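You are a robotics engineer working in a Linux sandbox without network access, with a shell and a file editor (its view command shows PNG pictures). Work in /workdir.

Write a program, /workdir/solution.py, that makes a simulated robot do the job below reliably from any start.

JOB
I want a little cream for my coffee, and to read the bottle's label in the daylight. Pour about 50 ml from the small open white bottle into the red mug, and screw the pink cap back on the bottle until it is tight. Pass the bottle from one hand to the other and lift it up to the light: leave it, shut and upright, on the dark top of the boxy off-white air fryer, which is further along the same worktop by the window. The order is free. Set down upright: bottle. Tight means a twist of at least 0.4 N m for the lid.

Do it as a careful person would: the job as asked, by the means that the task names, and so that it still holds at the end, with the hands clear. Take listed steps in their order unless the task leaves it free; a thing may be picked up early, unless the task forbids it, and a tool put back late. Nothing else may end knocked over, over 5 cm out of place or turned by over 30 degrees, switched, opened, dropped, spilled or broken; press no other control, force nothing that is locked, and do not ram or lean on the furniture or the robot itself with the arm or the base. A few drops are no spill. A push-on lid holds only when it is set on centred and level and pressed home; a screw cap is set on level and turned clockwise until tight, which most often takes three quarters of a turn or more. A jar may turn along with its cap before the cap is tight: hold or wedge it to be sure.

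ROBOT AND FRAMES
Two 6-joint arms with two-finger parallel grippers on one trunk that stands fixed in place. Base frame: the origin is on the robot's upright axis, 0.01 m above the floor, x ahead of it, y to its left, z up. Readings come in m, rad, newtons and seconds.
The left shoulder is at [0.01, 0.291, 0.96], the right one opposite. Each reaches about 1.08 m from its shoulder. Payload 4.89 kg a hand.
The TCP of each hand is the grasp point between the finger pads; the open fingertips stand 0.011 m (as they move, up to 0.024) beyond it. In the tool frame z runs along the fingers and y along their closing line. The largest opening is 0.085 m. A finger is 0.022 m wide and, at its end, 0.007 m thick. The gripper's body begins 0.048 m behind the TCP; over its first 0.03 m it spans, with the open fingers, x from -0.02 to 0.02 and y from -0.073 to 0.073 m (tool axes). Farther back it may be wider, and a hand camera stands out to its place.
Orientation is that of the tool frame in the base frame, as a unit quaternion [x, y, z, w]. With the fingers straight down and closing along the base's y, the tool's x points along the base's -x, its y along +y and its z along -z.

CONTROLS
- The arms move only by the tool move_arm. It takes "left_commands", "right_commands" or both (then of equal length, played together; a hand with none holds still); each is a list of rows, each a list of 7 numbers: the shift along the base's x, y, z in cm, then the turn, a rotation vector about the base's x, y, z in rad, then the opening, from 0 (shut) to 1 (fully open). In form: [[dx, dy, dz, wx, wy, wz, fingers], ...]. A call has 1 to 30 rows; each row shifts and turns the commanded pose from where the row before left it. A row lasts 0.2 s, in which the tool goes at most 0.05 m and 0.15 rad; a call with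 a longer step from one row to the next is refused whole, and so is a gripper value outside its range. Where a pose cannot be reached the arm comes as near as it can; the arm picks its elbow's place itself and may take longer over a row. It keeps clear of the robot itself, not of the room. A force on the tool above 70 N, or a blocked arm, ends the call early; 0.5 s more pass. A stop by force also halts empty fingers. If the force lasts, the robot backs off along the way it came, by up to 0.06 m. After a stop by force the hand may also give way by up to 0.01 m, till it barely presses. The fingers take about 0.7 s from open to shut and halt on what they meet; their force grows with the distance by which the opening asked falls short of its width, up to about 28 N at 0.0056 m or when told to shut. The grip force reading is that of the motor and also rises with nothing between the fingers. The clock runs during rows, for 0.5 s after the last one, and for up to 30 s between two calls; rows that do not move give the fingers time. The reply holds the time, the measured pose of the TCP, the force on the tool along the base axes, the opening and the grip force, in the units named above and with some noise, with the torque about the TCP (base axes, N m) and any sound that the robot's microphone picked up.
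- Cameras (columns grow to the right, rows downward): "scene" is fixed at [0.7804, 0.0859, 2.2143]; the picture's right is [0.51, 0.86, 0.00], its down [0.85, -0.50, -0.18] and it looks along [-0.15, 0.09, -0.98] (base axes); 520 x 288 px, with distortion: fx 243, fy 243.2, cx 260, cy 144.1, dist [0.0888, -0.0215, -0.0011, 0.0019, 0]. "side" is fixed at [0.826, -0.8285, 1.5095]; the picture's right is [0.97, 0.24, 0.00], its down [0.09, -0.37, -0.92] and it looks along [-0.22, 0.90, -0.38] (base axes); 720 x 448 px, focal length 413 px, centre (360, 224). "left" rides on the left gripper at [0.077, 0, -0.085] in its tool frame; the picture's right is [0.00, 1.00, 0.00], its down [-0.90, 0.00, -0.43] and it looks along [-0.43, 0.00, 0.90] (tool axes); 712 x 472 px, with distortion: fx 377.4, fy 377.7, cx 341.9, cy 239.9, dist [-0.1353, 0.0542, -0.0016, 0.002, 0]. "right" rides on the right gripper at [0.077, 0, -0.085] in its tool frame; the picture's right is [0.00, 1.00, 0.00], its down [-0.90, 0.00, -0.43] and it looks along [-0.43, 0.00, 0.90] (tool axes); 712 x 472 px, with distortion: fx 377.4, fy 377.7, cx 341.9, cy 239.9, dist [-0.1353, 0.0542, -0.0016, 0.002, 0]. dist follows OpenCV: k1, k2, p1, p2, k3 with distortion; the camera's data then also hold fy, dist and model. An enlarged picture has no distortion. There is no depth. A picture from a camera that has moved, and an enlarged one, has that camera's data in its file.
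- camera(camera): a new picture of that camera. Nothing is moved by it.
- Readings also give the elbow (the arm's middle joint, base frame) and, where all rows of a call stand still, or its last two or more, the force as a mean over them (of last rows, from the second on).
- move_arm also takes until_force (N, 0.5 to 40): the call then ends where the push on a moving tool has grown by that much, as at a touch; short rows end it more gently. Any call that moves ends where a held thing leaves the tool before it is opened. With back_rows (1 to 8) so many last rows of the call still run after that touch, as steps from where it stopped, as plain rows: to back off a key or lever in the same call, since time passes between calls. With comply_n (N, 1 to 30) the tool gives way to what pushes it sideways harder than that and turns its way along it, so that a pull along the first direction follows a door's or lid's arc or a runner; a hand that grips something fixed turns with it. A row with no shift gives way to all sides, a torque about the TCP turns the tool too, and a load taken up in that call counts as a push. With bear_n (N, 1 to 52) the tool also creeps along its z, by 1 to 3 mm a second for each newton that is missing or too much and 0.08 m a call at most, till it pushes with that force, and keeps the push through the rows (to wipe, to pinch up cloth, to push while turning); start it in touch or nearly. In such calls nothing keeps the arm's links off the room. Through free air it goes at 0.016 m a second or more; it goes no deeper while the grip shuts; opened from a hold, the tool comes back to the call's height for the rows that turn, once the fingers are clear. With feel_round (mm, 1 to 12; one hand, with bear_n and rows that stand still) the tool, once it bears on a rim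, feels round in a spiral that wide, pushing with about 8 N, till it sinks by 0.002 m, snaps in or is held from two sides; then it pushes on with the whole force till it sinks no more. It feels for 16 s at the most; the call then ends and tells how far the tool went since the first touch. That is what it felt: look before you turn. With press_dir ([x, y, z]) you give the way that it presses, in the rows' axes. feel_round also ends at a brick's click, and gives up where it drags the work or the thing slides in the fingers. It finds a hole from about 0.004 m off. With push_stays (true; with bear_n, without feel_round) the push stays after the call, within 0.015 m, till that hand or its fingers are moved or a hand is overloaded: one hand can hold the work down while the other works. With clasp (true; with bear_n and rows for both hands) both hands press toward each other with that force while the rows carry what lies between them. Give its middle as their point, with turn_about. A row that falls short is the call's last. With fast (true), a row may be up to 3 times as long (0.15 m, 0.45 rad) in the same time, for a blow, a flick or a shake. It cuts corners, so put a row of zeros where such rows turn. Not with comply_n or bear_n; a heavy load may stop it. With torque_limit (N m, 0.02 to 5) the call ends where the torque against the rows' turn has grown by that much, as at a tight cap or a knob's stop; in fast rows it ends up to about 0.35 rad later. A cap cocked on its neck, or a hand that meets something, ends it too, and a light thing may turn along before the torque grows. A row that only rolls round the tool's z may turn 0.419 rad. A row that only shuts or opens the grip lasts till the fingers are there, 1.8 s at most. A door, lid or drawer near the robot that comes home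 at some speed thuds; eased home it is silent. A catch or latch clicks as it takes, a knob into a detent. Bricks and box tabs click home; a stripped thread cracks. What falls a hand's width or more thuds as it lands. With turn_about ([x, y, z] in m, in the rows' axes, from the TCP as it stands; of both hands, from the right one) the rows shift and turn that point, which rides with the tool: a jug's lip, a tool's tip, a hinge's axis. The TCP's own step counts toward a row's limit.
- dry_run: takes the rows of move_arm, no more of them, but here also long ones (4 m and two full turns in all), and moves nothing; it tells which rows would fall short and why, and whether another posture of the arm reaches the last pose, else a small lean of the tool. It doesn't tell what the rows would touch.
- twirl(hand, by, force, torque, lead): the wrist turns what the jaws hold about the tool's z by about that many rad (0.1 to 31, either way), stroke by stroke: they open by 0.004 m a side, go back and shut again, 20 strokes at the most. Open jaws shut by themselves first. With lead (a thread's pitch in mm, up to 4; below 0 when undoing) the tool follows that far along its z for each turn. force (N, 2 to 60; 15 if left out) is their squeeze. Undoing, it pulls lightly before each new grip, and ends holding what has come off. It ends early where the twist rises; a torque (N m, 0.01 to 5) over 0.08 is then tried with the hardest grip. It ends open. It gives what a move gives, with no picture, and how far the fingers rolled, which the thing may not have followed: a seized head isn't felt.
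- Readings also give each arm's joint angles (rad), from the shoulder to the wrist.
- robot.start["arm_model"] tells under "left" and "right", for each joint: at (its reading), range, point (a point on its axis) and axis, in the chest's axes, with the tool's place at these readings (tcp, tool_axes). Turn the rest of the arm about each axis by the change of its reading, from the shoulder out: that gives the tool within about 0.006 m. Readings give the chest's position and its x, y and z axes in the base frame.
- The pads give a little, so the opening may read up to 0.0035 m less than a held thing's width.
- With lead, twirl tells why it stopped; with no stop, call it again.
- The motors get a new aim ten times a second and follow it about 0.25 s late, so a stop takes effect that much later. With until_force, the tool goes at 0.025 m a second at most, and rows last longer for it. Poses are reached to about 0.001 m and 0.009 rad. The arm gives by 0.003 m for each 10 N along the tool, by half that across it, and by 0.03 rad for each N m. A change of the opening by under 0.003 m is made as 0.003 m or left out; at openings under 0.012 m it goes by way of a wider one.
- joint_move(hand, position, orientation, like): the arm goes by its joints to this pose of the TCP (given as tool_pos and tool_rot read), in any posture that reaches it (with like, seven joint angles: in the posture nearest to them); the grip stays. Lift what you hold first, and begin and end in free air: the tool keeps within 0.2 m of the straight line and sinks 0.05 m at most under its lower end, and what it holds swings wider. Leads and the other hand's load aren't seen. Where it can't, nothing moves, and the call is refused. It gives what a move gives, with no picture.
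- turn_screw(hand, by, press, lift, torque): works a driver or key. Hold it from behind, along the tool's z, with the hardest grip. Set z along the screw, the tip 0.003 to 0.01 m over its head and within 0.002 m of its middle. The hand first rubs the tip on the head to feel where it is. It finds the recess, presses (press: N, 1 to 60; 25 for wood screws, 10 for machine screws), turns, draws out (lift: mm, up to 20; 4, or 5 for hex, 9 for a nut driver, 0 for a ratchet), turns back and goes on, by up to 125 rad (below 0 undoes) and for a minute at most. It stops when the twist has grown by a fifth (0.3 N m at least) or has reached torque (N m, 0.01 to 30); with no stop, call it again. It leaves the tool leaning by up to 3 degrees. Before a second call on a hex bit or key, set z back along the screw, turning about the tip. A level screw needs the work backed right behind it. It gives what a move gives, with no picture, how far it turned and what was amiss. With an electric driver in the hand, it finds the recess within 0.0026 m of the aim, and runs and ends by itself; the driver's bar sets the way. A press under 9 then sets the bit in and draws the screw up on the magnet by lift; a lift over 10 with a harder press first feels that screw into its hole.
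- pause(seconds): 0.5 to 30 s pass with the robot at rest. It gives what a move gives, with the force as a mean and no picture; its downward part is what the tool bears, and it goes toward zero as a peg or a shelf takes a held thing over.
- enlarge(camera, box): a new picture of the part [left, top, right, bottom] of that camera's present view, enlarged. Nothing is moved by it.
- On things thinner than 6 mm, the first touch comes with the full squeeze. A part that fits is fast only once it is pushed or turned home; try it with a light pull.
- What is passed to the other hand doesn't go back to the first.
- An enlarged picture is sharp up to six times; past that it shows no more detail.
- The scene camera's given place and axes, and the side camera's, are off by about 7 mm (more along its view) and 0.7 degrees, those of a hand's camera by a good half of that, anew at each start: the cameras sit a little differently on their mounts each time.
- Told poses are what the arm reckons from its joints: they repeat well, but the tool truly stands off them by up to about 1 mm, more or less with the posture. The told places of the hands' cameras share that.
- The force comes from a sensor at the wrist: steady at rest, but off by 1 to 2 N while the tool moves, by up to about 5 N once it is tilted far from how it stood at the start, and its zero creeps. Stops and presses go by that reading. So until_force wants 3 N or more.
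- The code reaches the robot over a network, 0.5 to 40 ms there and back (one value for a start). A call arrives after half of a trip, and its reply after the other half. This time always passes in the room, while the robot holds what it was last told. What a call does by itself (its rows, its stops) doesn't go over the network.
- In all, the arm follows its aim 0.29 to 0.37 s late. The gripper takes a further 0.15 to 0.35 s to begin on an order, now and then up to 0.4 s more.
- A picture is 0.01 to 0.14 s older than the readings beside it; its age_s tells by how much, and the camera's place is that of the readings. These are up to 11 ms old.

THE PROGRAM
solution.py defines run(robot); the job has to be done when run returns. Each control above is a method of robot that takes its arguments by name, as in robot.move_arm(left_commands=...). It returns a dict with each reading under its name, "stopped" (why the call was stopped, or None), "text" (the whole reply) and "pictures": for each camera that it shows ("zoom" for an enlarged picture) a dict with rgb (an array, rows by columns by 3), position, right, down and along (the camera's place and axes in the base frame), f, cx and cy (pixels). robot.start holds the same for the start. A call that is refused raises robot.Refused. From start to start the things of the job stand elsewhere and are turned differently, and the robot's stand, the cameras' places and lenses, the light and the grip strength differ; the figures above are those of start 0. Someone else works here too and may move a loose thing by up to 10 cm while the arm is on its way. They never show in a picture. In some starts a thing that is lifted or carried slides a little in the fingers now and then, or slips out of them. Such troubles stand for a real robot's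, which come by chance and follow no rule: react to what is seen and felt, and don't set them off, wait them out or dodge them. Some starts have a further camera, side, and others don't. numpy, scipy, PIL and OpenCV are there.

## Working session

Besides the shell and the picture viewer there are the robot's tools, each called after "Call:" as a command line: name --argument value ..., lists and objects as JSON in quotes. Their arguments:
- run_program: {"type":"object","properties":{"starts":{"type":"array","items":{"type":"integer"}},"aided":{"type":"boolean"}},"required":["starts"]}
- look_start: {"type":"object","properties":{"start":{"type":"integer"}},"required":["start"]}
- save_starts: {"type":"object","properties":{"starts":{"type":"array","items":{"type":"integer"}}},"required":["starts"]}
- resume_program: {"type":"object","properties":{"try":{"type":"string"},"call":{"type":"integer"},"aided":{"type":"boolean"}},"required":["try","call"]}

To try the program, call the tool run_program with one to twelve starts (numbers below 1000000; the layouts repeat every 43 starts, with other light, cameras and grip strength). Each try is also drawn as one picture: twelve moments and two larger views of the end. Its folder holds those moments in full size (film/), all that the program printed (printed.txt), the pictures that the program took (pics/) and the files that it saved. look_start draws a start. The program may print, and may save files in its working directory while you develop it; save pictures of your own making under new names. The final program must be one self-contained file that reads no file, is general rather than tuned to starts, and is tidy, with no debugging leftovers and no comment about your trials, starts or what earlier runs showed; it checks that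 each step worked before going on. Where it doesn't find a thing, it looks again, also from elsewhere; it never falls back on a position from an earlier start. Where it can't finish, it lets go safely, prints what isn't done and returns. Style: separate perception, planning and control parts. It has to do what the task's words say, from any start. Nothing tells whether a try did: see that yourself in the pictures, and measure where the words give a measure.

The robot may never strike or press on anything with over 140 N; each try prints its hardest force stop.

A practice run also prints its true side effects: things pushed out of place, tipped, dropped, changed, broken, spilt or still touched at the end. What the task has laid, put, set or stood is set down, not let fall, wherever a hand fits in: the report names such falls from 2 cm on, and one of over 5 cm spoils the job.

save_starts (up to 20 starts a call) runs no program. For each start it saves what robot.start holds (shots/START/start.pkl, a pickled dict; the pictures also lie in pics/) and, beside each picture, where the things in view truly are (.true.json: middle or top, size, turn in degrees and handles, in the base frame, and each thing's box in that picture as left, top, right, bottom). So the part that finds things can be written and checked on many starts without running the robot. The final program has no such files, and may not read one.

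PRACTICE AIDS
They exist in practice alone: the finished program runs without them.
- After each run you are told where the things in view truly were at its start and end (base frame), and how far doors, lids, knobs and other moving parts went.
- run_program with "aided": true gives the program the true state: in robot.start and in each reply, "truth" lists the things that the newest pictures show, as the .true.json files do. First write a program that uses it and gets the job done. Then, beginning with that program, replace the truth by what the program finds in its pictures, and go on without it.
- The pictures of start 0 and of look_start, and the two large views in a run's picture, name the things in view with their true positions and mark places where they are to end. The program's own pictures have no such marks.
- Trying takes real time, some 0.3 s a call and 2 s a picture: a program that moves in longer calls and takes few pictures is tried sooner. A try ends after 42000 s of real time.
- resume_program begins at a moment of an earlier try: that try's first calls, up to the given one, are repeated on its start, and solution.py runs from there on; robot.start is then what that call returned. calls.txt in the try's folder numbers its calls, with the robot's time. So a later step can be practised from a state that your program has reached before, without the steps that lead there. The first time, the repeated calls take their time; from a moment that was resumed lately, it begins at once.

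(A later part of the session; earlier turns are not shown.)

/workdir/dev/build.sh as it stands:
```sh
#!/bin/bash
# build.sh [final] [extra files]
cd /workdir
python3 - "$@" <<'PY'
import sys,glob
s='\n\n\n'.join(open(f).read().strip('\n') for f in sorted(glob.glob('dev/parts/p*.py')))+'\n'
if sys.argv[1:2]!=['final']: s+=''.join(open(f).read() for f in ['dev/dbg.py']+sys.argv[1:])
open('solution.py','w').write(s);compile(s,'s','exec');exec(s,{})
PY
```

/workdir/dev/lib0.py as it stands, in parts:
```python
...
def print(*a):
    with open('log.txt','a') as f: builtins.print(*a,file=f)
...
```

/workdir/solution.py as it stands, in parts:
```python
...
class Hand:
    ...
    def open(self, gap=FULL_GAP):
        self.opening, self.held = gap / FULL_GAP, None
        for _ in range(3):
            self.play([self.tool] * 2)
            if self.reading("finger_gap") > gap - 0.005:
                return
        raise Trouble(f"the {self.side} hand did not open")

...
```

```bash
cd /workdir; cat dev/parts/p4c*
```

```text
class Pouring:
    """Pours from the held bottle while the hand's camera watches the level in the mug."""

    WANTED, TOLERANCE = 50.0, 4.0  # ml
    YIELD = 8.0 / DEG  # the millilitres that run out of the bottle per radian of further tilt
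    FIRST_TILT, LAST_TILT, CUT_OFF = 62 * DEG, 98 * DEG, 14 * DEG

    def __init__(self, carrier):
        self.carrier, self.scout, self.hand = carrier, carrier.scout, carrier.hand
        self.way, self.tilt, self.poured = None, self.FIRST_TILT, 0.0

    def run(self):
        hand = self.hand
        for _ in range(5):
            self.way = hand.plan.pour(hand.tool, hand.held)
            if self.way is None:
                raise Trouble("the mug is out of reach")
            hand.go(*(self.tool(tilt, high=True) for tilt in APPROACH_TILTS), step=0.025)
            try:
                done = self.scout.track(self.carrier.check(), MUG, 0.03, SEEN) and self.dose()
            finally:
                hand.go(*(self.tool(tilt, high=True) for tilt in APPROACH_TILTS[::-1]), step=0.025)
            if done:
                return
            self.scout.seek_mug(hand)
        raise Trouble("the mug could not be kept in sight")

    def tool(self, tilt, high=False):
        return self.way.tool(self.scout.room.things[MUG], self.hand.held, tilt, high)

    def observe(self, tilt, pace):
        """Go to a tilt and let the cream run; gives whether the mug is in its place, and the level if it is seen."""
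        self.hand.go(self.tool(tilt), step=0.015, angle=pace)
        self.hand.wait(1.0)
        picture = self.carrier.check()
        return self.scout.track(picture, MUG, 0.004, 0.4 * SEEN), gauge_cream(picture, self.scout.room.things[MUG])

    def dose(self):
        """Pour, cut the stream off, measure the calm level and top it up; False if the mug has gone."""
        for _ in range(5):
            if not self.trickle():
                return False
            levels = [self.observe(self.tilt - self.CUT_OFF, 0.12)[1] for _ in range(3)]
            self.poured = np.median([level for level in levels if level is not None] or [self.poured])
            if self.poured > self.WANTED - self.TOLERANCE:
                return True
        raise Trouble("the level in the mug could not be made out")

    def trickle(self):
        """Tilt on by ever smaller steps, until the cream that is still under way will make up the rest.

        While the level is not seen, it is reckoned on from the tilt.
        """
        self.hand.go(self.tool(max(self.tilt - self.CUT_OFF, self.FIRST_TILT)), step=0.015)
        seen, gain, step = self.poured, 0.0, 0.0
        while self.poured + 0.5 * gain < self.WANTED - 0.5:
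            self.tilt += step
            if self.tilt > self.LAST_TILT:
                raise Trouble("the bottle gives no more cream")
            in_place, level = self.observe(self.tilt, 0.02)
            if not in_place:
                return False
            if level is None or level < seen - 10:
                step = 0.5 * DEG
                self.poured += self.YIELD * step
            else:
                gain, seen, self.poured = max(0.0, level - self.poured), level, level
                step = self.next_step(gain)
        return True

    def next_step(self, gain):
        """The steps are long while nothing runs, and shrink with the amount that is still missing."""
        longest = np.interp(self.tilt / DEG, (62, 76), (3.5, 1.2)) * DEG
        if self.poured < 3:
            return longest
        return np.clip(0.3 * (self.WANTED - self.poured - gain) / self.YIELD, 0.15 * DEG, longest)


class Capping:
    """Fetches the cap with the free hand and screws it onto the bottle in the other."""

    HOVER = BOTTLE_HEIGHT + 0.03  # the height of the cap's lower edge while it is aimed
    FIRST_ROLL, LAST_ROLL = -2.6, 2.65  # the stroke of the wrist
    TIGHT, TIGHT_ENOUGH = 0.6, 0.46  # N m: the twist aimed at, and the one that will do if the bottle turns along
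    PUSH, GIVE = 6.0, 0.0002  # the push on the cap in N, and how far the hand yields to each newton more

    def __init__(self, carrier, hand):
        self.carrier, self.scout, self.room, self.hand = carrier, carrier.scout, carrier.room, hand
        self.grasp = None  # the pose in which the cap was picked up
        self.on_bottle = False

    @property
    def holder(self):
        return self.carrier.hand

    @property
    def height(self):
        """The height of the held cap's lower edge on the bottle."""
        return (inverse(self.holder.load) @ self.hand.load)[2, 3]

    def tool(self, height):
        return on_neck(self.hand.tool, self.hand.held, self.holder.load, height)

    def run(self):
        """After an attempt that fails, the cap is laid down, sought anew and gripped afresh."""
        for _ in range(8):
            try:
                if self.hand.held is not None or self.fetch():
                    if self.aim() and self.screw_on():
                        return self.let_go()
                    self.put_away()
            except Slipped as slip:
                if slip.hand is self.holder:
                    self.hand.withdraw()
                    raise
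                self.leave()
            self.carrier.stand_aside()
            self.scout.survey()
        raise Trouble("the cap did not go onto the bottle")

    def leave(self):
        """Open the fingers; from now on the cap is to be sought where it was picked up."""
        self.hand.open(CAP_GAP)
        self.room.things[CAP] = pose((*self.grasp[:2, 3], self.room.height))
        self.hand.withdraw()

    def fetch(self):
        """Pick the cap up; False if the fingers could not be brought round it."""
        hand, things = self.hand, self.room.things
        self.carrier.stand_aside()
        grasp = hand.plan.cap_grasp(things[CAP])
        if grasp is None:
            raise Trouble("the cap is out of reach")
        grip, hand.opening = inverse(things[CAP]) @ grasp, CAP_GAP / FULL_GAP
        hand.rest(DOWNWARD)
        hand.go(hand.plan.over(grasp)[0])
        if not self.close_in(grip):
            hand.go(*hand.plan.over(grasp)[::-1])
            return False
        self.grasp = hand.tool
        hand.shut()
        hand.held = inverse(self.grasp) @ pose(things.pop(CAP)[:3, 3], turn(azimuth_of(-self.grasp[:3, 0]) * UP))
        if not hand.grips(CAP_RADIUS):
            raise Slipped(hand)
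        for tool in hand.plan.over(self.grasp)[::-1]:
            hand.go(tool, step=0.012)
        hand.rest()
        return True

    def close_in(self, grip):
        """Bring the open fingers down round the cap in stages; False if it has moved or something is in the way."""
        hand, things, scout = self.hand, self.room.things, self.scout
        return (scout.confirm(hand, CAP)
                and hand.ease_to(hand.plan.over(things[CAP] @ grip)[1]) and scout.track(hand.look(), CAP, 0.012, SEEN)
                and hand.ease_to(things[CAP] @ grip) and scout.track(hand.look(), CAP, 0.004, 0.8 * SEEN))

    def aim(self):
        """Hold the cap over the mouth and measure both from three sides, winding the wrist back meanwhile.

        False if they are not made out, or if the cap has slid too deep between the fingers.
        """
        hand, holder = self.hand, self.holder
        self.carrier.present()
        hand.head_for(self.tool(self.HOVER + 0.03))
        self.carrier.measure(hand.look())
        self.carrier.present()
        hand.go(self.tool(self.HOVER))
        picture, shots = hand.look(), []
        rolls = self.FIRST_ROLL + np.array([0, 0.5, 1]) * np.pi
        for roll in rolls if hand.roll < rolls[1] else rolls[::-1]:
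            hand.go(*screwing(hand.tool, holder.load, roll - hand.roll), **BRISK)
            shots.append(hand.look_closer(picture, carry(holder.load, (self.HOVER - 0.015) * UP), 0.048))
        bottle, error = find_neck(shots, holder.load)
        cap = find_held_cap(shots[-1].mounted(error), hand.tool, hand.held)
        if cap.quality < 1.2 * SEEN or bottle.quality < SEEN:
            return False
        hand.held, holder.held = cap.frame, inverse(holder.tool) @ bottle.frame
        return hand.held[2, 3] > DEEPEST_CAP

    def screw_on(self):
        """Set the cap on the neck and turn it tight; if it does not go on straight, take it off again."""
        hand = self.hand
        hand.go(self.tool(BOTTLE_HEIGHT + 0.008), step=0.008)
        free = hand.reading("force"), hand.reading("torque")
        if self.seat():
            self.on_bottle = True
            turned = self.tighten(*free)
            if turned > np.pi / 2:
                return True
            hand.play(screwing(hand.tool, hand.load, -turned - 0.3))
            self.on_bottle = False
        hand.go(self.tool(self.HOVER), step=0.005)
        return False

    def seat(self):
        """Lower the cap until it rests on the thread; where it meets the rim instead, try a little to each side.

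        A last look makes sure that the cap went down with the fingers and was not pushed up between them.
        """
        hand, ring = self.hand, heading(np.array([0, 180, 90, 270]) * DEG)
        for aside in np.vstack([np.zeros(3), 0.001 * ring, 0.002 * ring @ turn(45 * DEG * UP)]):
            hand.go(shifted(self.tool(BOTTLE_HEIGHT + 0.005), aside), step=0.004)
            if not hand.lower_until_touch(shifted(self.tool(CAP_RESTING - 0.015), aside)):
                break
            if self.height < CAP_RESTING + 0.0035:
                return self.height + cap_rise(hand.look(), hand.load) < BOTTLE_HEIGHT - 0.005
        return False

    def tighten(self, free_force, free_torque):
        """Turn under a light push until the twist tells that the cap is tight; gives the angle turned."""
        hand, turned, stopped, twists = self.hand, 0.0, None, []
        while turned < 6 * np.pi:
            twists.append((hand.reading("torque") - free_torque) @ hand.load[:3, 2])
            if twists[-1] > self.TIGHT or sum(twist > self.TIGHT_ENOUGH for twist in twists) > 6:
                return turned
            if stopped or hand.roll > self.LAST_ROLL or not self.held_squarely():
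                self.grip_anew()
            surplus = hand.reading("force") - free_force - self.PUSH * UP
            angle = 0.27 if twists[-1] < 0.15 else 0.07
            stopped = hand.play(screwing(hand.tool, hand.load, angle, np.clip(self.GIVE * surplus, -0.001, 0.001)))
            turned += angle
        raise Trouble("the cap turns without getting tight")

    def square_grasp(self):
        return on_neck(self.hand.tool, SQUARE_CAP_HOLD, self.holder.load, (CAP_RESTING + CAP_HOME) / 2)

    def held_squarely(self):
        shift, rotvec = difference(self.hand.tool, self.square_grasp())
        return self.hand.grips(CAP_RADIUS) and np.linalg.norm(shift) < 0.006 and np.linalg.norm(rotvec) < 8 * DEG

    def grip_anew(self):
        """Leave the cap on the neck, wind the wrist back, look, and take the cap squarely from above."""
        hand, holder = self.hand, self.holder
        hand.open(CAP_GAP)
        above = backed(self.square_grasp(), 0.03)
        hand.go(above, *screwing(above, holder.load, self.FIRST_ROLL - hand.roll), **BRISK)
        self.see_shut(hand.look())
        hand.go(self.square_grasp(), step=0.008)
        hand.shut()
        if not hand.grips(CAP_RADIUS):
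            raise Trouble("the fingers missed the cap")
        hand.held = SQUARE_CAP_HOLD

    def let_go(self):
        hand = self.hand
        hand.open(CAP_GAP)
        hand.go(shifted(hand.tool, 0.06 * UP), step=0.015)
        self.see_shut(hand.look())
        self.carrier.outline = SHUT_BOTTLE
        hand.rest()

    def see_shut(self, picture):
        """Make sure that a picture shows the cap on the bottle, and measure the bottle in it."""
        holder = self.holder
        shut, bare = (find_held(picture, outline, holder.tool, holder.held) for outline in (SHUT_BOTTLE, BOTTLE))
        if bare.quality > shut.quality + 0.1:
            raise Trouble("the cap has not stayed on the bottle")
        self.carrier.measure(picture, SHUT_BOTTLE)

    def put_away(self):
        """Free the hand: leave the cap on the neck, or lay it where it was picked up."""
        hand = self.hand
        if hand.held is not None and not self.on_bottle:
            hand.withdraw()
            self.carrier.stand_aside()
            hand.go(*hand.plan.over(self.grasp), shifted(self.grasp, 0.015 * UP))
            hand.lower_until_touch(shifted(self.grasp, -0.003 * UP))
        self.leave()


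class Job:
    """The order of the steps. The right hand is on the mug's side, the left one on the fryer's."""

    def __init__(self, robot):
        readings, room = dict(robot.start), Room()
        self.right, self.left = (Hand(robot, readings, side, room) for side in ("right", "left"))
        self.scout = Scout(room, self.right)
        self.carrier = Carrier(self.scout, self.right, self.left)
        self.pouring, self.capping = Pouring(self.carrier), Capping(self.carrier, self.right)
        self.steps = [Step("pouring the cream", self.pouring.run),
                      Step("passing the bottle to the other hand", self.carrier.pass_over),
                      Step("screwing the cap on", self.capping.run),
                      Step("standing the bottle on the air fryer", self.carrier.stand_on_fryer)]

    def work(self):
        self.right.rest()
        self.scout.locate_fryer(self.left)
        self.scout.survey()
        if not self.left.plan.reaches_fryer():
            self.pass_the_other_way()
        self.carry_out()

    def carry_out(self):
        """Do the steps in turn; a bottle that slips is set down and gripped afresh."""
        for _ in range(5):
            try:
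                while self.steps:
                    self.carrier.hold()
                    self.steps[0].do()
                    del self.steps[0]
                return
            except Slipped:
                self.carrier.put_back()
                self.carrier.start_over()
        raise Trouble("the bottle keeps slipping")

    def pass_the_other_way(self):
        """Let the left hand pick the bottle up after the pour, so that the pass ends in the right one."""
        pour, hand_over, shut, stand = self.steps
        self.steps = [pour, Step("moving the bottle along the worktop", self.carrier.relay), shut, hand_over, stand]

    def let_go_safely(self):
        """Set down what the hands hold, and draw them back. The bottle is never let go in the air."""
        carrier = self.carrier
        if carrier.free.opening == 0:
            attempt(self.capping.put_away)
        attempt(carrier.free.withdraw)
        for set_down in carrier.put_back, carrier.stand_on_fryer:
            if carrier.hand.held is not None:
                attempt(set_down)
        attempt(carrier.hand.withdraw)


def attempt(action):
    try:
        action()
    except Trouble as trouble:
        print(f"While letting go, {trouble}.")


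def run(robot):
    job = Job(robot)
    try:
        job.work()
        print(f"Done: about {job.pouring.poured:.0f} ml are in the mug, and the shut bottle stands on the air fryer.")
    except Trouble as trouble:
        print(f"Stopped because {trouble}. Not done: {', '.join(step.name for step in job.steps)}.")
        job.let_go_safely()
```

```bash
cd /workdir; dev/build.sh final; wc -l solution.py; python3 - <<'E'
import ast,re,collections
s=open('solution.py').read()
t=ast.parse(s)
names=set()
for n in ast.walk(t):
    if isinstance(n,(ast.FunctionDef,ast.ClassDef)): names.add(n.name)
    if isinstance(n,ast.Name) and isinstance(n.ctx,ast.Store): names.add(n.id)
    if isinstance(n,ast.Attribute) and isinstance(n.ctx,ast.Store): names.add(n.attr)
for n in sorted(names):
    if len(re.findall(r'\b'+n+r'\b',s))<2: print('unused',n)
E
python3 -m pyflakes solution.py 2>&1 | head; grep -n -i -E "debug|trial|start [0-9]|run [0-9]|open\(\"|truth|todo" solution.py; ls runs/028_start534/film | head -30
```

```text
1770 solution.py
python3.13: No module named pyflakes
00_0s.png
01_18s.png
02_38s.png
03_55s.png
04_71s.png
05_88s.png
06_105s.png
07_127s.png
08_150s.png
09_178s.png
10_208s.png
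11_252s.png
```

View /workdir/runs/028_start534/film.png

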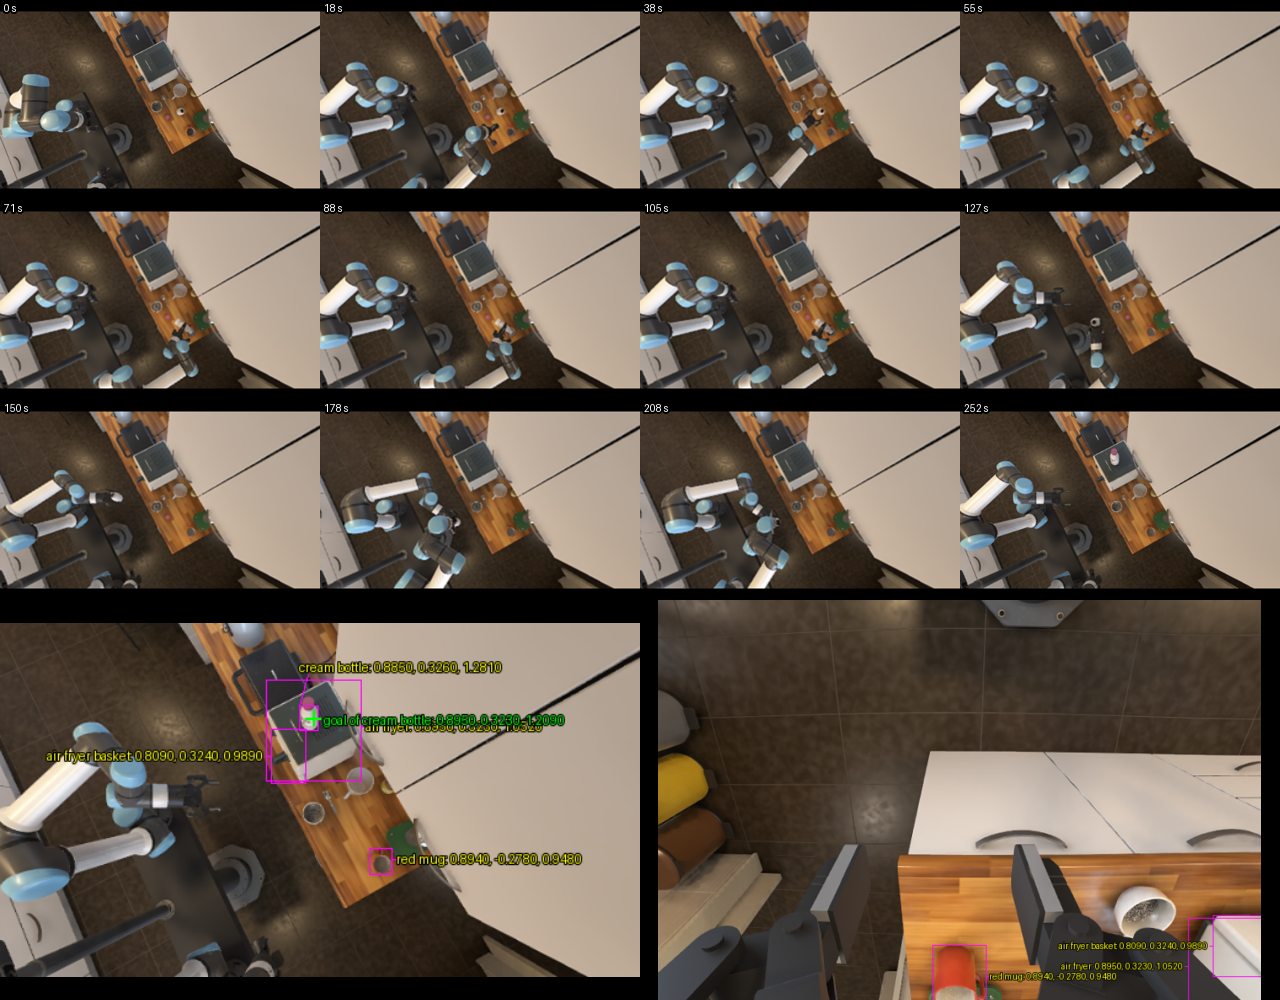

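Call:
run_program --starts '[1001,2002,3003,4004,5005,6006,7007,8008,9009,10010,11011,12012]' --aided false

```text
start 1001: the program ran to its end; ended at 288 s after 208 calls; force stops 0; side effects: none; picture: runs/029_start1001/film.png
truly, at the start (base frame, m): cream bottle middle [0.85, -0.279, 0.972], turned -101.0 degrees; red mug middle [0.763, -0.448, 0.939], turned -153.0 degrees; air fryer middle [0.893, 0.198, 1.043], turned -95.0 degrees
truly, at the end (base frame, m): cream bottle middle [0.877, 0.195, 1.272], turned 0.0 degrees; red mug middle [0.763, -0.448, 0.939], turned -153.0 degrees; air fryer middle [0.893, 0.198, 1.043], turned -95.0 degrees; air fryer temperature dial middle [0.751, 0.268, 1.129], turned to 0.0 degrees (shut 0.0, open 270.0); air fryer timer dial middle [0.741, 0.152, 1.129], turned to 0.0 degrees (shut 0.0, open 270.0); air fryer basket middle [0.807, 0.205, 0.98], slid to 0.0 (shut 0.0, open 0.195); lid middle [0.877, 0.195, 1.347], turned -63.0 degrees
truly, parts that move: air fryer timer dial turns from 0 (shut) to 270 (open) degrees: 0 at the start, 0 to 0 on the way, 0 at the end; air fryer temperature dial turns from 0 (shut) to 270 (open) degrees: 0 at the start, 0 to 0 on the way, 0 at the end; can crusher ram slides from 0 (shut) to 100 (open) mm: 0 at the start, 0 to 0 on the way, 0 at the end; can crusher lever turns from 0 (shut) to 125 (open) degrees: 0 at the start, 0 to 0 on the way, 0 at the end; air fryer basket slides from 0 (shut) to 195 (open) mm: 0 at the start, 0 to 0 on the way, 0 at the end; sandwich press switch turns from -7 (shut) to 7 (open) degrees: -7 at the start, -7 to -7 on the way, -7 at the end; food box cupboard right door turns from 0 (shut) to 95 (open) degrees: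 0 at the start, 0 to 0 on the way, 0 at the end; breakfast cupboard left door turns from 0 (shut) to 95 (open) degrees: 0 at the start, 0 to 0 on the way, 0 at the end
Done: about 50 ml are in the mug, and the shut bottle stands on the air fryer.

start 2002: the program ran to its end; ended at 252 s after 182 calls; force stops 0; side effects: none; picture: runs/029_start2002/film.png
truly, at the start (base frame, m): cream bottle middle [0.859, -0.088, 0.989], turned -100.0 degrees; red mug middle [0.776, -0.195, 0.956], turned 92.0 degrees; air fryer middle [0.86, 0.377, 1.06], turned -86.0 degrees
truly, at the end (base frame, m): cream bottle middle [0.849, 0.371, 1.289], turned 49.0 degrees; red mug middle [0.776, -0.195, 0.956], turned 92.0 degrees; air fryer middle [0.86, 0.377, 1.06], turned -86.0 degrees; air fryer timer dial middle [0.716, 0.31, 1.146], turned to 0.0 degrees (shut 0.0, open 270.0); air fryer temperature dial middle [0.709, 0.426, 1.146], turned to 0.0 degrees (shut 0.0, open 270.0); air fryer basket middle [0.773, 0.371, 0.997], slid to 0.0 (shut 0.0, open 0.195); sugar bowl middle [0.723, 0.088, 0.935], turned 4.0 degrees; lid middle [0.849, 0.371, 1.364], turned -47.0 degrees
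truly, parts that move: air fryer timer dial turns from 0 (shut) to 270 (open) degrees: 0 at the start, 0 to 0 on the way, 0 at the end; air fryer temperature dial turns from 0 (shut) to 270 (open) degrees: 0 at the start, 0 to 0 on the way, 0 at the end; can crusher ram slides from 0 (shut) to 100 (open) mm: 0 at the start, 0 to 0 on the way, 0 at the end; air fryer basket slides from 0 (shut) to 195 (open) mm: 0 at the start, 0 to 0 on the way, 0 at the end; can crusher lever turns from 0 (shut) to 125 (open) degrees: 0 at the start, 0 to 0 on the way, 0 at the end; food box cupboard right door turns from 0 (shut) to 95 (open) degrees: 0 at the start, 0 to 0 on the way, 0 at the end; sandwich press switch turns from -7 (shut) to 7 (open) degrees: -7 at the start, -7 to -7 on the way, -7 at the end; sandwich press plate turns from 0 (shut) to 100 (open) degrees: -0 at the start, -0 to -0 on the way, -0 at the end
Done: about 50 ml are in the mug, and the shut bottle stands on the air fryer.

start 3003: the program ran to its end; ended at 241 s after 182 calls; force stops 0; side effects: none; picture: runs/029_start3003/film.png
truly, at the start (base frame, m): cream bottle middle [0.843, -0.097, 0.987], turned 46.0 degrees; red mug middle [0.747, -0.218, 0.954], turned 180.0 degrees; air fryer middle [0.855, 0.407, 1.058], turned -85.0 degrees
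truly, at the end (base frame, m): cream bottle middle [0.848, 0.398, 1.287], turned -167.0 degrees; red mug middle [0.747, -0.218, 0.954], turned 180.0 degrees; air fryer middle [0.855, 0.407, 1.058], turned -85.0 degrees; air fryer timer dial middle [0.712, 0.337, 1.144], turned to 0.0 degrees (shut 0.0, open 270.0); air fryer temperature dial middle [0.703, 0.453, 1.144], turned to 0.0 degrees (shut 0.0, open 270.0); air fryer basket middle [0.768, 0.4, 0.995], slid to 0.0 (shut 0.0, open 0.195); sugar bowl middle [0.723, 0.115, 0.933], turned 5.0 degrees; lid middle [0.848, 0.398, 1.362], turned -45.0 degrees
truly, parts that move: air fryer timer dial turns from 0 (shut) to 270 (open) degrees: 0 at the start, 0 to 0 on the way, 0 at the end; air fryer temperature dial turns from 0 (shut) to 270 (open) degrees: 0 at the start, 0 to 0 on the way, 0 at the end; can crusher ram slides from 0 (shut) to 100 (open) mm: 0 at the start, 0 to 0 on the way, 0 at the end; can crusher lever turns from 0 (shut) to 125 (open) degrees: 0 at the start, 0 to 0 on the way, 0 at the end; air fryer basket slides from 0 (shut) to 195 (open) mm: 0 at the start, 0 to 0 on the way, 0 at the end; small yellow food box lid turns from 0 (shut) to 115 (open) degrees: -0 at the start, -0 to -0 on the way, -0 at the end; food box cupboard right door turns from 0 (shut) to 95 (open) degrees: 0 at the start, 0 to 0 on the way, 0 at the end; breakfast cupboard left door turns from 0 (shut) to 95 (open) degrees: 0 at the start, 0 to 0 on the way, 0 at the end
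Done: about 52 ml are in the mug, and the shut bottle stands on the air fryer.

start 4004: the program ran to its end; ended at 249 s after 183 calls; force stops 0; side effects: none; picture: runs/029_start4004/film.png
truly, at the start (base frame, m): cream bottle middle [0.821, -0.132, 0.98], turned -47.0 degrees; red mug middle [0.752, -0.265, 0.948], turned 69.0 degrees; air fryer middle [0.803, 0.346, 1.052], turned -86.0 degrees; air fryer timer dial middle [0.66, 0.277, 1.138], turned to 0.0 degrees (shut 0.0, open 270.0)
truly, at the end (base frame, m): cream bottle middle [0.782, 0.331, 1.281], turned 80.0 degrees; red mug middle [0.752, -0.265, 0.948], turned 69.0 degrees; air fryer middle [0.803, 0.346, 1.052], turned -86.0 degrees; air fryer timer dial middle [0.66, 0.277, 1.138], turned to 0.0 degrees (shut 0.0, open 270.0); air fryer temperature dial middle [0.651, 0.392, 1.138], turned to 0.0 degrees (shut 0.0, open 270.0); air fryer basket middle [0.716, 0.339, 0.988], slid to 0.0 (shut 0.0, open 0.195); lid middle [0.782, 0.331, 1.355], turned -49.0 degrees; sugar bowl middle [0.67, 0.055, 0.927], turned 4.0 degrees
truly, parts that move: air fryer timer dial turns from 0 (shut) to 270 (open) degrees: 0 at the start, 0 to 0 on the way, 0 at the end; air fryer temperature dial turns from 0 (shut) to 270 (open) degrees: 0 at the start, 0 to 0 on the way, 0 at the end; air fryer basket slides from 0 (shut) to 195 (open) mm: 0 at the start, 0 to 0 on the way, 0 at the end; can crusher ram slides from 0 (shut) to 100 (open) mm: 0 at the start, 0 to 0 on the way, 0 at the end; can crusher lever turns from 0 (shut) to 125 (open) degrees: 0 at the start, 0 to 0 on the way, 0 at the end; sandwich press switch turns from -7 (shut) to 7 (open) degrees: -7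 at the start, -7 to -7 on the way, -7 at the end; food box cupboard right door turns from 0 (shut) to 95 (open) degrees: 0 at the start, 0 to 0 on the way, 0 at the end; breakfast cupboard left door turns from 0 (shut) to 95 (open) degrees: 0 at the start, 0 to 0 on the way, 0 at the end
Done: about 52 ml are in the mug, and the shut bottle stands on the air fryer.

start 5005: the program ran to its end; ended at 239 s after 176 calls; force stops 0; side effects: none; picture: runs/029_start5005/film.png
truly, at the start (base frame, m): cream bottle middle [0.796, -0.136, 0.981], turned -157.0 degrees; red mug middle [0.754, -0.26, 0.948], turned 67.0 degrees; air fryer middle [0.777, 0.331, 1.052], turned -89.0 degrees; air fryer timer dial middle [0.631, 0.27, 1.138], turned to 0.0 degrees (shut 0.0, open 270.0); air fryer temperature dial middle [0.628, 0.386, 1.138], turned to 0.0 degrees (shut 0.0, open 270.0)
truly, at the end (base frame, m): cream bottle middle [0.774, 0.331, 1.281], turned -21.0 degrees; red mug middle [0.754, -0.26, 0.948], turned 67.0 degrees; air fryer middle [0.777, 0.331, 1.052], turned -89.0 degrees; air fryer timer dial middle [0.631, 0.27, 1.138], turned to 0.0 degrees (shut 0.0, open 270.0); air fryer temperature dial middle [0.628, 0.386, 1.138], turned to 0.0 degrees (shut 0.0, open 270.0); air fryer basket middle [0.69, 0.329, 0.988], slid to 0.0 (shut 0.0, open 0.195); lid middle [0.774, 0.331, 1.355], turned -49.0 degrees; sugar bowl middle [0.68, 0.037, 0.927], turned 2.0 degrees
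truly, parts that move: air fryer timer dial turns from 0 (shut) to 270 (open) degrees: 0 at the start, 0 to 0 on the way, 0 at the end; air fryer temperature dial turns from 0 (shut) to 270 (open) degrees: 0 at the start, 0 to 0 on the way, 0 at the end; air fryer basket slides from 0 (shut) to 195 (open) mm: 0 at the start, 0 to 0 on the way, 0 at the end; can crusher ram slides from 0 (shut) to 100 (open) mm: 0 at the start, 0 to 0 on the way, 0 at the end; can crusher lever turns from 0 (shut) to 125 (open) degrees: 0 at the start, 0 to 0 on the way, 0 at the end; sandwich press switch turns from -7 (shut) to 7 (open) degrees: -7 at the start, -7 to -7 on the way, -7 at the end; food box cupboard right door turns from 0 (shut) to 95 (open) degrees: 0 at the start, 0 to 0 on the way, 0 at the end; sandwich press plate turns from 0 (shut) to 100 (open) degrees: -0 at the start, -0 to -0 on the way, -0 at the end
Done: about 50 ml are in the mug, and the shut bottle stands on the air fryer.

start 6006: the program ran to its end; ended at 257 s after 184 calls; force stops 0; side effects: none; picture: runs/029_start6006/film.png
truly, at the start (base frame, m): cream bottle middle [0.875, -0.175, 0.972], turned -132.0 degrees; red mug middle [0.72, -0.355, 0.94], turned 114.0 degrees; air fryer middle [0.885, 0.295, 1.044], turned -90.0 degrees
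truly, at the end (base frame, m): cream bottle middle [0.878, 0.297, 1.273], turned -21.0 degrees; red mug middle [0.72, -0.355, 0.94], turned 114.0 degrees; air fryer middle [0.885, 0.295, 1.044], turned -90.0 degrees; air fryer timer dial middle [0.737, 0.237, 1.13], turned to 0.0 degrees (shut 0.0, open 270.0); air fryer temperature dial middle [0.737, 0.353, 1.13], turned to 0.0 degrees (shut 0.0, open 270.0); air fryer basket middle [0.798, 0.295, 0.98], slid to 0.0 (shut 0.0, open 0.195); lid middle [0.878, 0.297, 1.347], turned -59.0 degrees
truly, parts that move: air fryer timer dial turns from 0 (shut) to 270 (open) degrees: 0 at the start, 0 to 0 on the way, 0 at the end; air fryer temperature dial turns from 0 (shut) to 270 (open) degrees: 0 at the start, 0 to 0 on the way, 0 at the end; can crusher ram slides from 0 (shut) to 100 (open) mm: 0 at the start, 0 to 0 on the way, 0 at the end; can crusher lever turns from 0 (shut) to 125 (open) degrees: 0 at the start, 0 to 0 on the way, 0 at the end; air fryer basket slides from 0 (shut) to 195 (open) mm: 0 at the start, 0 to 0 on the way, 0 at the end; sandwich press switch turns from -7 (shut) to 7 (open) degrees: -7 at the start, -7 to -7 on the way, -7 at the end; food box cupboard right door turns from 0 (shut) to 95 (open) degrees: 0 at the start, 0 to 0 on the way, 0 at the end; breakfast cupboard left door turns from 0 (shut) to 95 (open) degrees: 0 at the start, 0 to 0 on the way, 0 at the end
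Done: about 55 ml are in the mug, and the shut bottle stands on the air fryer.

start 7007: the program ran to its end; ended at 236 s after 179 calls; force stops 0; side effects: none; picture: runs/029_start7007/film.png
truly, at the start (base frame, m): cream bottle middle [0.802, -0.251, 0.987], turned 76.0 degrees; red mug middle [0.669, -0.327, 0.954], turned 154.0 degrees; air fryer middle [0.831, 0.205, 1.058], turned -102.0 degrees; air fryer timer dial middle [0.675, 0.178, 1.144], turned to 0.0 degrees (shut 0.0, open 270.0)
truly, at the end (base frame, m): cream bottle middle [0.818, 0.211, 1.287], turned -130.0 degrees; red mug middle [0.669, -0.327, 0.954], turned 154.0 degrees; air fryer middle [0.831, 0.205, 1.058], turned -102.0 degrees; air fryer timer dial middle [0.675, 0.178, 1.144], turned to 0.0 degrees (shut 0.0, open 270.0); air fryer temperature dial middle [0.698, 0.292, 1.144], turned to 0.0 degrees (shut 0.0, open 270.0); air fryer basket middle [0.746, 0.223, 0.995], slid to 0.0 (shut 0.0, open 0.195); lid middle [0.818, 0.211, 1.362], turned -60.0 degrees
truly, parts that move: air fryer timer dial turns from 0 (shut) to 270 (open) degrees: 0 at the start, 0 to 0 on the way, 0 at the end; air fryer temperature dial turns from 0 (shut) to 270 (open) degrees: 0 at the start, 0 to 0 on the way, 0 at the end; air fryer basket slides from 0 (shut) to 195 (open) mm: 0 at the start, 0 to 0 on the way, 0 at the end; can crusher ram slides from 0 (shut) to 100 (open) mm: 0 at the start, 0 to 0 on the way, 0 at the end; breakfast cupboard right door turns from 0 (shut) to 95 (open) degrees: 0 at the start, 0 to 0 on the way, 0 at the end; can crusher lever turns from 0 (shut) to 125 (open) degrees: 0 at the start, 0 to 0 on the way, 0 at the end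; sandwich press switch turns from -7 (shut) to 7 (open) degrees: -7 at the start, -7 to -7 on the way, -7 at the end; food box cupboard right door turns from 0 (shut) to 95 (open) degrees: 0 at the start, 0 to 0 on the way, 0 at the end
Done: about 53 ml are in the mug, and the shut bottle stands on the air fryer.

start 8008: the program ran to its end; ended at 254 s after 183 calls; force stops 0; side effects: none; picture: runs/029_start8008/film.png
truly, at the start (base frame, m): cream bottle middle [0.9, -0.172, 0.977], turned 41.0 degrees; red mug middle [0.9, -0.356, 0.944], turned -77.0 degrees; air fryer middle [0.931, 0.255, 1.048], turned -94.0 degrees
truly, at the end (base frame, m): cream bottle middle [0.887, 0.257, 1.277], turned 154.0 degrees; red mug middle [0.9, -0.356, 0.944], turned -77.0 degrees; air fryer middle [0.931, 0.255, 1.048], turned -94.0 degrees; air fryer timer dial middle [0.78, 0.207, 1.134], turned to 0.0 degrees (shut 0.0, open 270.0); air fryer temperature dial middle [0.788, 0.323, 1.134], turned to 0.0 degrees (shut 0.0, open 270.0); lid middle [0.887, 0.257, 1.352], turned -54.0 degrees
truly, parts that move: air fryer timer dial turns from 0 (shut) to 270 (open) degrees: 0 at the start, 0 to 0 on the way, 0 at the end; air fryer temperature dial turns from 0 (shut) to 270 (open) degrees: 0 at the start, 0 to 0 on the way, 0 at the end; can crusher ram slides from 0 (shut) to 100 (open) mm: 0 at the start, 0 to 0 on the way, 0 at the end; can crusher lever turns from 0 (shut) to 125 (open) degrees: 0 at the start, 0 to 0 on the way, 0 at the end; air fryer basket slides from 0 (shut) to 195 (open) mm: 0 at the start, 0 to 0 on the way, 0 at the end; sandwich press switch turns from -7 (shut) to 7 (open) degrees: -7 at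 the start, -7 to -7 on the way, -7 at the end; food box cupboard right door turns from 0 (shut) to 95 (open) degrees: 0 at the start, 0 to 0 on the way, 0 at the end; breakfast cupboard left door turns from 0 (shut) to 95 (open) degrees: 0 at the start, 0 to 0 on the way, 0 at the end
Done: about 50 ml are in the mug, and the shut bottle stands on the air fryer.

start 9009: the program ran to its end; ended at 313 s after 215 calls; force stops 0; side effects: none; picture: runs/029_start9009/film.png
truly, at the start (base frame, m): cream bottle middle [0.821, -0.191, 0.974], turned 83.0 degrees; red mug middle [0.734, -0.367, 0.941], turned -63.0 degrees; air fryer middle [0.905, 0.254, 1.045], turned -96.0 degrees
truly, at the end (base frame, m): cream bottle middle [0.89, 0.244, 1.274], turned -165.0 degrees; red mug middle [0.734, -0.367, 0.941], turned -63.0 degrees; air fryer middle [0.905, 0.254, 1.045], turned -96.0 degrees; air fryer timer dial middle [0.752, 0.212, 1.131], turned to 0.0 degrees (shut 0.0, open 270.0); air fryer temperature dial middle [0.765, 0.327, 1.131], turned to 0.0 degrees (shut 0.0, open 270.0); air fryer basket middle [0.819, 0.263, 0.982], slid to 0.0 (shut 0.0, open 0.195)
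truly, parts that move: air fryer timer dial turns from 0 (shut) to 270 (open) degrees: 0 at the start, 0 to 0 on the way, 0 at the end; air fryer temperature dial turns from 0 (shut) to 270 (open) degrees: 0 at the start, 0 to 0 on the way, 0 at the end; can crusher ram slides from 0 (shut) to 100 (open) mm: 0 at the start, 0 to 0 on the way, 0 at the end; can crusher lever turns from 0 (shut) to 125 (open) degrees: 0 at the start, 0 to 0 on the way, 0 at the end; air fryer basket slides from 0 (shut) to 195 (open) mm: 0 at the start, 0 to 0 on the way, 0 at the end; sandwich press switch turns from -7 (shut) to 7 (open) degrees: -7 at the start, -7 to -7 on the way, -7 at the end; food box cupboard right door turns from 0 (shut) to 95 (open) degrees: 0 at the start, 0 to 0 on the way, 0 at the end; breakfast cupboard left door turns from 0 (shut) to 95 (open) degrees: 0 at the start, 0 to 0 on the way, 0 at the end
Done: about 47 ml are in the mug, and the shut bottle stands on the air fryer.

start 10010: the program ran to its end; ended at 248 s after 179 calls; force stops 0; side effects: none; picture: runs/029_start10010/film.png
truly, at the start (base frame, m): cream bottle middle [0.828, -0.056, 0.979], turned -174.0 degrees; red mug middle [0.771, -0.194, 0.946], turned -89.0 degrees; air fryer middle [0.81, 0.377, 1.05], turned -80.0 degrees; air fryer timer dial middle [0.674, 0.295, 1.136], turned to 0.0 degrees (shut 0.0, open 270.0)
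truly, at the end (base frame, m): cream bottle middle [0.803, 0.371, 1.279], turned -42.0 degrees; red mug middle [0.771, -0.194, 0.946], turned -89.0 degrees; air fryer middle [0.81, 0.377, 1.05], turned -80.0 degrees; air fryer timer dial middle [0.674, 0.295, 1.136], turned to 0.0 degrees (shut 0.0, open 270.0); air fryer temperature dial middle [0.654, 0.409, 1.136], turned to 0.0 degrees (shut 0.0, open 270.0); air fryer basket middle [0.724, 0.362, 0.987], slid to 0.0 (shut 0.0, open 0.195); lid middle [0.803, 0.371, 1.354], turned -48.0 degrees; sugar bowl middle [0.702, 0.111, 0.926], turned 5.0 degrees
truly, parts that move: air fryer timer dial turns from 0 (shut) to 270 (open) degrees: 0 at the start, 0 to 0 on the way, 0 at the end; air fryer temperature dial turns from 0 (shut) to 270 (open) degrees: 0 at the start, 0 to 0 on the way, 0 at the end; air fryer basket slides from 0 (shut) to 195 (open) mm: 0 at the start, 0 to 0 on the way, 0 at the end; can crusher ram slides from 0 (shut) to 100 (open) mm: 0 at the start, 0 to 0 on the way, 0 at the end; can crusher lever turns from 0 (shut) to 125 (open) degrees: 0 at the start, 0 to 0 on the way, 0 at the end; food box cupboard right door turns from 0 (shut) to 95 (open) degrees: 0 at the start, 0 to 0 on the way, 0 at the end; breakfast cupboard left door turns from 0 (shut) to 95 (open) degrees: 0 at the start, 0 to 0 on the way, 0 at the end; sandwich press switch turns from -7 (shut) to 7 (open) degrees: -7 at the start, -7 to -7 on the way, -7 at the end
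Done: about 50 ml are in the mug, and the shut bottle stands on the air fryer.

start 11011: the program ran to its end; ended at 250 s after 182 calls; force stops 0; side effects: none; picture: runs/029_start11011/film.png
truly, at the start (base frame, m): cream bottle middle [0.848, -0.142, 0.987], turned 126.0 degrees; red mug middle [0.792, -0.285, 0.954], turned 30.0 degrees; air fryer middle [0.857, 0.291, 1.058], turned -84.0 degrees
truly, at the end (base frame, m): cream bottle middle [0.853, 0.293, 1.287], turned -107.0 degrees; red mug middle [0.792, -0.285, 0.954], turned 30.0 degrees; air fryer middle [0.857, 0.291, 1.058], turned -84.0 degrees; air fryer timer dial middle [0.717, 0.217, 1.144], turned to 0.0 degrees (shut 0.0, open 270.0); air fryer temperature dial middle [0.704, 0.332, 1.144], turned to 0.0 degrees (shut 0.0, open 270.0); air fryer basket middle [0.771, 0.281, 0.994], slid to 0.0 (shut 0.0, open 0.195); lid middle [0.853, 0.293, 1.361], turned -52.0 degrees
truly, parts that move: air fryer timer dial turns from 0 (shut) to 270 (open) degrees: 0 at the start, 0 to 0 on the way, 0 at the end; air fryer temperature dial turns from 0 (shut) to 270 (open) degrees: 0 at the start, 0 to 0 on the way, 0 at the end; can crusher ram slides from 0 (shut) to 100 (open) mm: 0 at the start, 0 to 0 on the way, 0 at the end; air fryer basket slides from 0 (shut) to 195 (open) mm: 0 at the start, 0 to 0 on the way, 0 at the end; can crusher lever turns from 0 (shut) to 125 (open) degrees: 0 at the start, 0 to 0 on the way, 0 at the end; sandwich press switch turns from -7 (shut) to 7 (open) degrees: -7 at the start, -7 to -7 on the way, -7 at the end; food box cupboard right door turns from 0 (shut) to 95 (open) degrees: 0 at the start, 0 to 0 on the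 way, 0 at the end; sandwich press plate turns from 0 (shut) to 100 (open) degrees: -0 at the start, -0 to -0 on the way, -0 at the end
Done: about 50 ml are in the mug, and the shut bottle stands on the air fryer.

start 12012: the program ran to its end; ended at 237 s after 176 calls; force stops 0; side effects: none; picture: runs/029_start12012/film.png
truly, at the start (base frame, m): cream bottle middle [0.765, -0.281, 0.985], turned 64.0 degrees; red mug middle [0.616, -0.37, 0.952], turned -72.0 degrees; air fryer middle [0.85, 0.193, 1.056], turned -95.0 degrees; air fryer timer dial middle [0.698, 0.149, 1.142], turned to 0.0 degrees (shut 0.0, open 270.0)
truly, at the end (base frame, m): cream bottle middle [0.838, 0.193, 1.285], turned -155.0 degrees; red mug middle [0.616, -0.37, 0.952], turned -72.0 degrees; air fryer middle [0.85, 0.193, 1.056], turned -95.0 degrees; air fryer temperature dial middle [0.708, 0.264, 1.142], turned to 0.0 degrees (shut 0.0, open 270.0); air fryer timer dial middle [0.698, 0.149, 1.142], turned to 0.0 degrees (shut 0.0, open 270.0); air fryer basket middle [0.763, 0.201, 0.993], slid to 0.0 (shut 0.0, open 0.195); lid middle [0.838, 0.193, 1.36], turned -53.0 degrees
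truly, parts that move: air fryer timer dial turns from 0 (shut) to 270 (open) degrees: 0 at the start, 0 to 0 on the way, 0 at the end; air fryer temperature dial turns from 0 (shut) to 270 (open) degrees: 0 at the start, 0 to 0 on the way, 0 at the end; can crusher ram slides from 0 (shut) to 100 (open) mm: 0 at the start, 0 to 0 on the way, 0 at the end; breakfast cupboard right door turns from 0 (shut) to 95 (open) degrees: 0 at the start, 0 to 0 on the way, 0 at the end; can crusher lever turns from 0 (shut) to 125 (open) degrees: 0 at the start, 0 to 0 on the way, 0 at the end; air fryer basket slides from 0 (shut) to 195 (open) mm: 0 at the start, 0 to 0 on the way, 0 at the end; sandwich press switch turns from -7 (shut) to 7 (open) degrees: -7 at the start, -7 to -7 on the way, -7 at the end; breakfast cupboard left door turns from 0 (shut) to 95 (open) degrees: 0 at the start, 0 to 0 on the way, 0 at the end
Done: about 48 ml are in the mug, and the shut bottle stands on the air fryer.
```

View /workdir/runs/029_start9009/film.png

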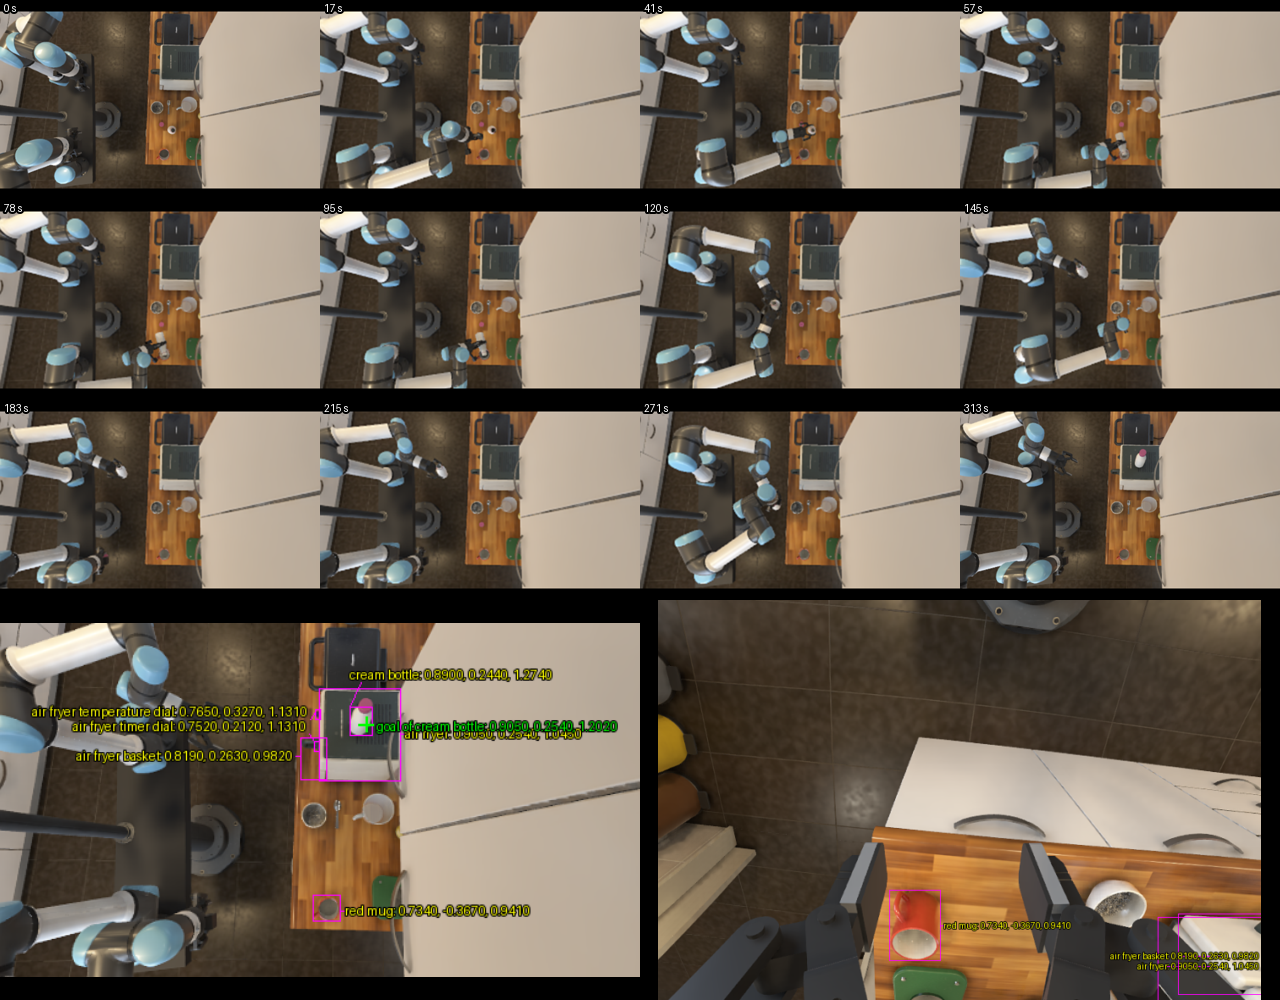

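```bash
cd /workdir; ls runs/029_start9009 runs/029_start9009/pics | head -150 | tr '\n' ' '; echo; cut -c1-170 runs/029_start9009/calls.txt | sed -n '1,75p'
```

```text
runs/029_start9009: calls.txt film film.png pics printed.txt solution.py  runs/029_start9009/pics: 000_left.json 000_left.png 000_right.json 000_right.png 000_scene.json 000_scene.png 000_side.json 000_side.png 003_left.json 003_left.png 007_right.json 007_right.png 010_right.json 010_right.png 012_right.json 012_right.png 015_right.json 015_right.png 020_right.json 020_right.png 024_right.json 024_right.png 027_right.json 027_right.png 029_right.json 029_right.png 033_right.json 033_right.png 035_right.json 035_right.png 037_right.json 037_right.png 040_right.json 040_right.png 042_right.json 042_right.png 047_right.json 047_right.png 051_right.json 051_right.png 054_right.json 054_right.png 058_right.json 058_right.png 061_right.json 061_right.png 065_right.json 065_right.png 068_right.json 068_right.png 072_right.json 072_right.png 075_right.json 075_right.png 079_right.json 079_right.png 082_right.json 082_right.png 085_right.json 085_right.png 089_right.json 089_right.png 092_right.json 092_right.png 096_right.json 096_right.png 099_right.json 099_right.png 103_right.json 103_right.png 106_right.json 106_right.png 117_right.json 117_right.png 121_right.json 121_right.png 124_right.json 124_right.png 133_right.json 133_right.png 136_right.json 136_right.png 138_right.json 138_right.png 147_right.json 147_right.png 150_right.json 150_right.png 152_zoom.json 152_zoom.png 154_zoom.json 154_zoom.png 157_zoom.json 157_zoom.png 171_right.json 171_right.png 174_right.json 174_right.png 176_right.json 176_right.png 178_right.json 178_right.png 183_right.json 183_right.png 185_right.json 185_right.png 187_right.json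 187_right.png 196_right.json 196_right.png 199_right.json 199_right.png 201_zoom.json 201_zoom.png 203_zoom.json 203_zoom.png 205_zoom.json 205_zoom.png 211_right.json 211_right.png 235_right.json 235_right.png 237_left.json 237_left.png 240_left.json 240_left.png 242_right.json 242_right.png 243_zoom.json 243_zoom.png 250_left.json 250_left.png 
1 1.8 s move_arm
2 3.2 s move_arm
3 3.3 s camera
4 5.6 s move_arm
5 7.2 s move_arm
6 7.2 s camera
7 10.8 s move_arm
8 10.8 s camera
9 13.8 s move_arm
10 13.8 s camera
11 17.0 s move_arm
12 17.1 s camera
13 23.8 s move_arm
14 25.7 s joint_move
15 28.3 s move_arm
16 28.4 s camera
17 29.9 s move_arm
18 32.7 s move_arm
19 32.7 s camera
20 35.2 s move_arm
21 35.2 s camera
22 38.5 s move_arm
23 38.5 s camera
24 40.7 s move_arm
25 41.5 s move_arm
26 41.5 s camera
27 42.5 s move_arm
28 42.6 s camera
29 43.8 s move_arm
30 43.8 s camera
31 45.8 s move_arm
32 45.9 s camera
33 49.7 s move_arm
34 49.7 s camera
35 51.4 s move_arm
36 52.2 s move_arm
37 53.7 s pause
38 53.7 s camera
39 55.3 s move_arm
40 56.8 s pause
41 56.8 s camera
42 58.1 s move_arm
43 59.6 s pause
44 59.6 s camera
45 60.9 s move_arm
46 62.4 s pause
47 62.4 s camera
48 63.4 s move_arm
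49 65.0 s pause
50 65.0 s camera
51 66.0 s move_arm
52 67.5 s pause
53 67.5 s camera
54 68.6 s move_arm
55 70.1 s pause
56 70.1 s camera
57 71.2 s move_arm
58 72.7 s pause
59 72.7 s camera
60 73.8 s move_arm
61 75.3 s pause
62 75.3 s camera
63 76.5 s move_arm
64 78.0 s pause
65 78.0 s camera
66 78.8 s move_arm
67 80.4 s pause
68 80.4 s camera
69 81.2 s move_arm
70 82.7 s pause
71 82.8 s camera
72 83.6 s move_arm
73 85.1 s pause
74 85.1 s camera
75 86.0 s move_arm
```

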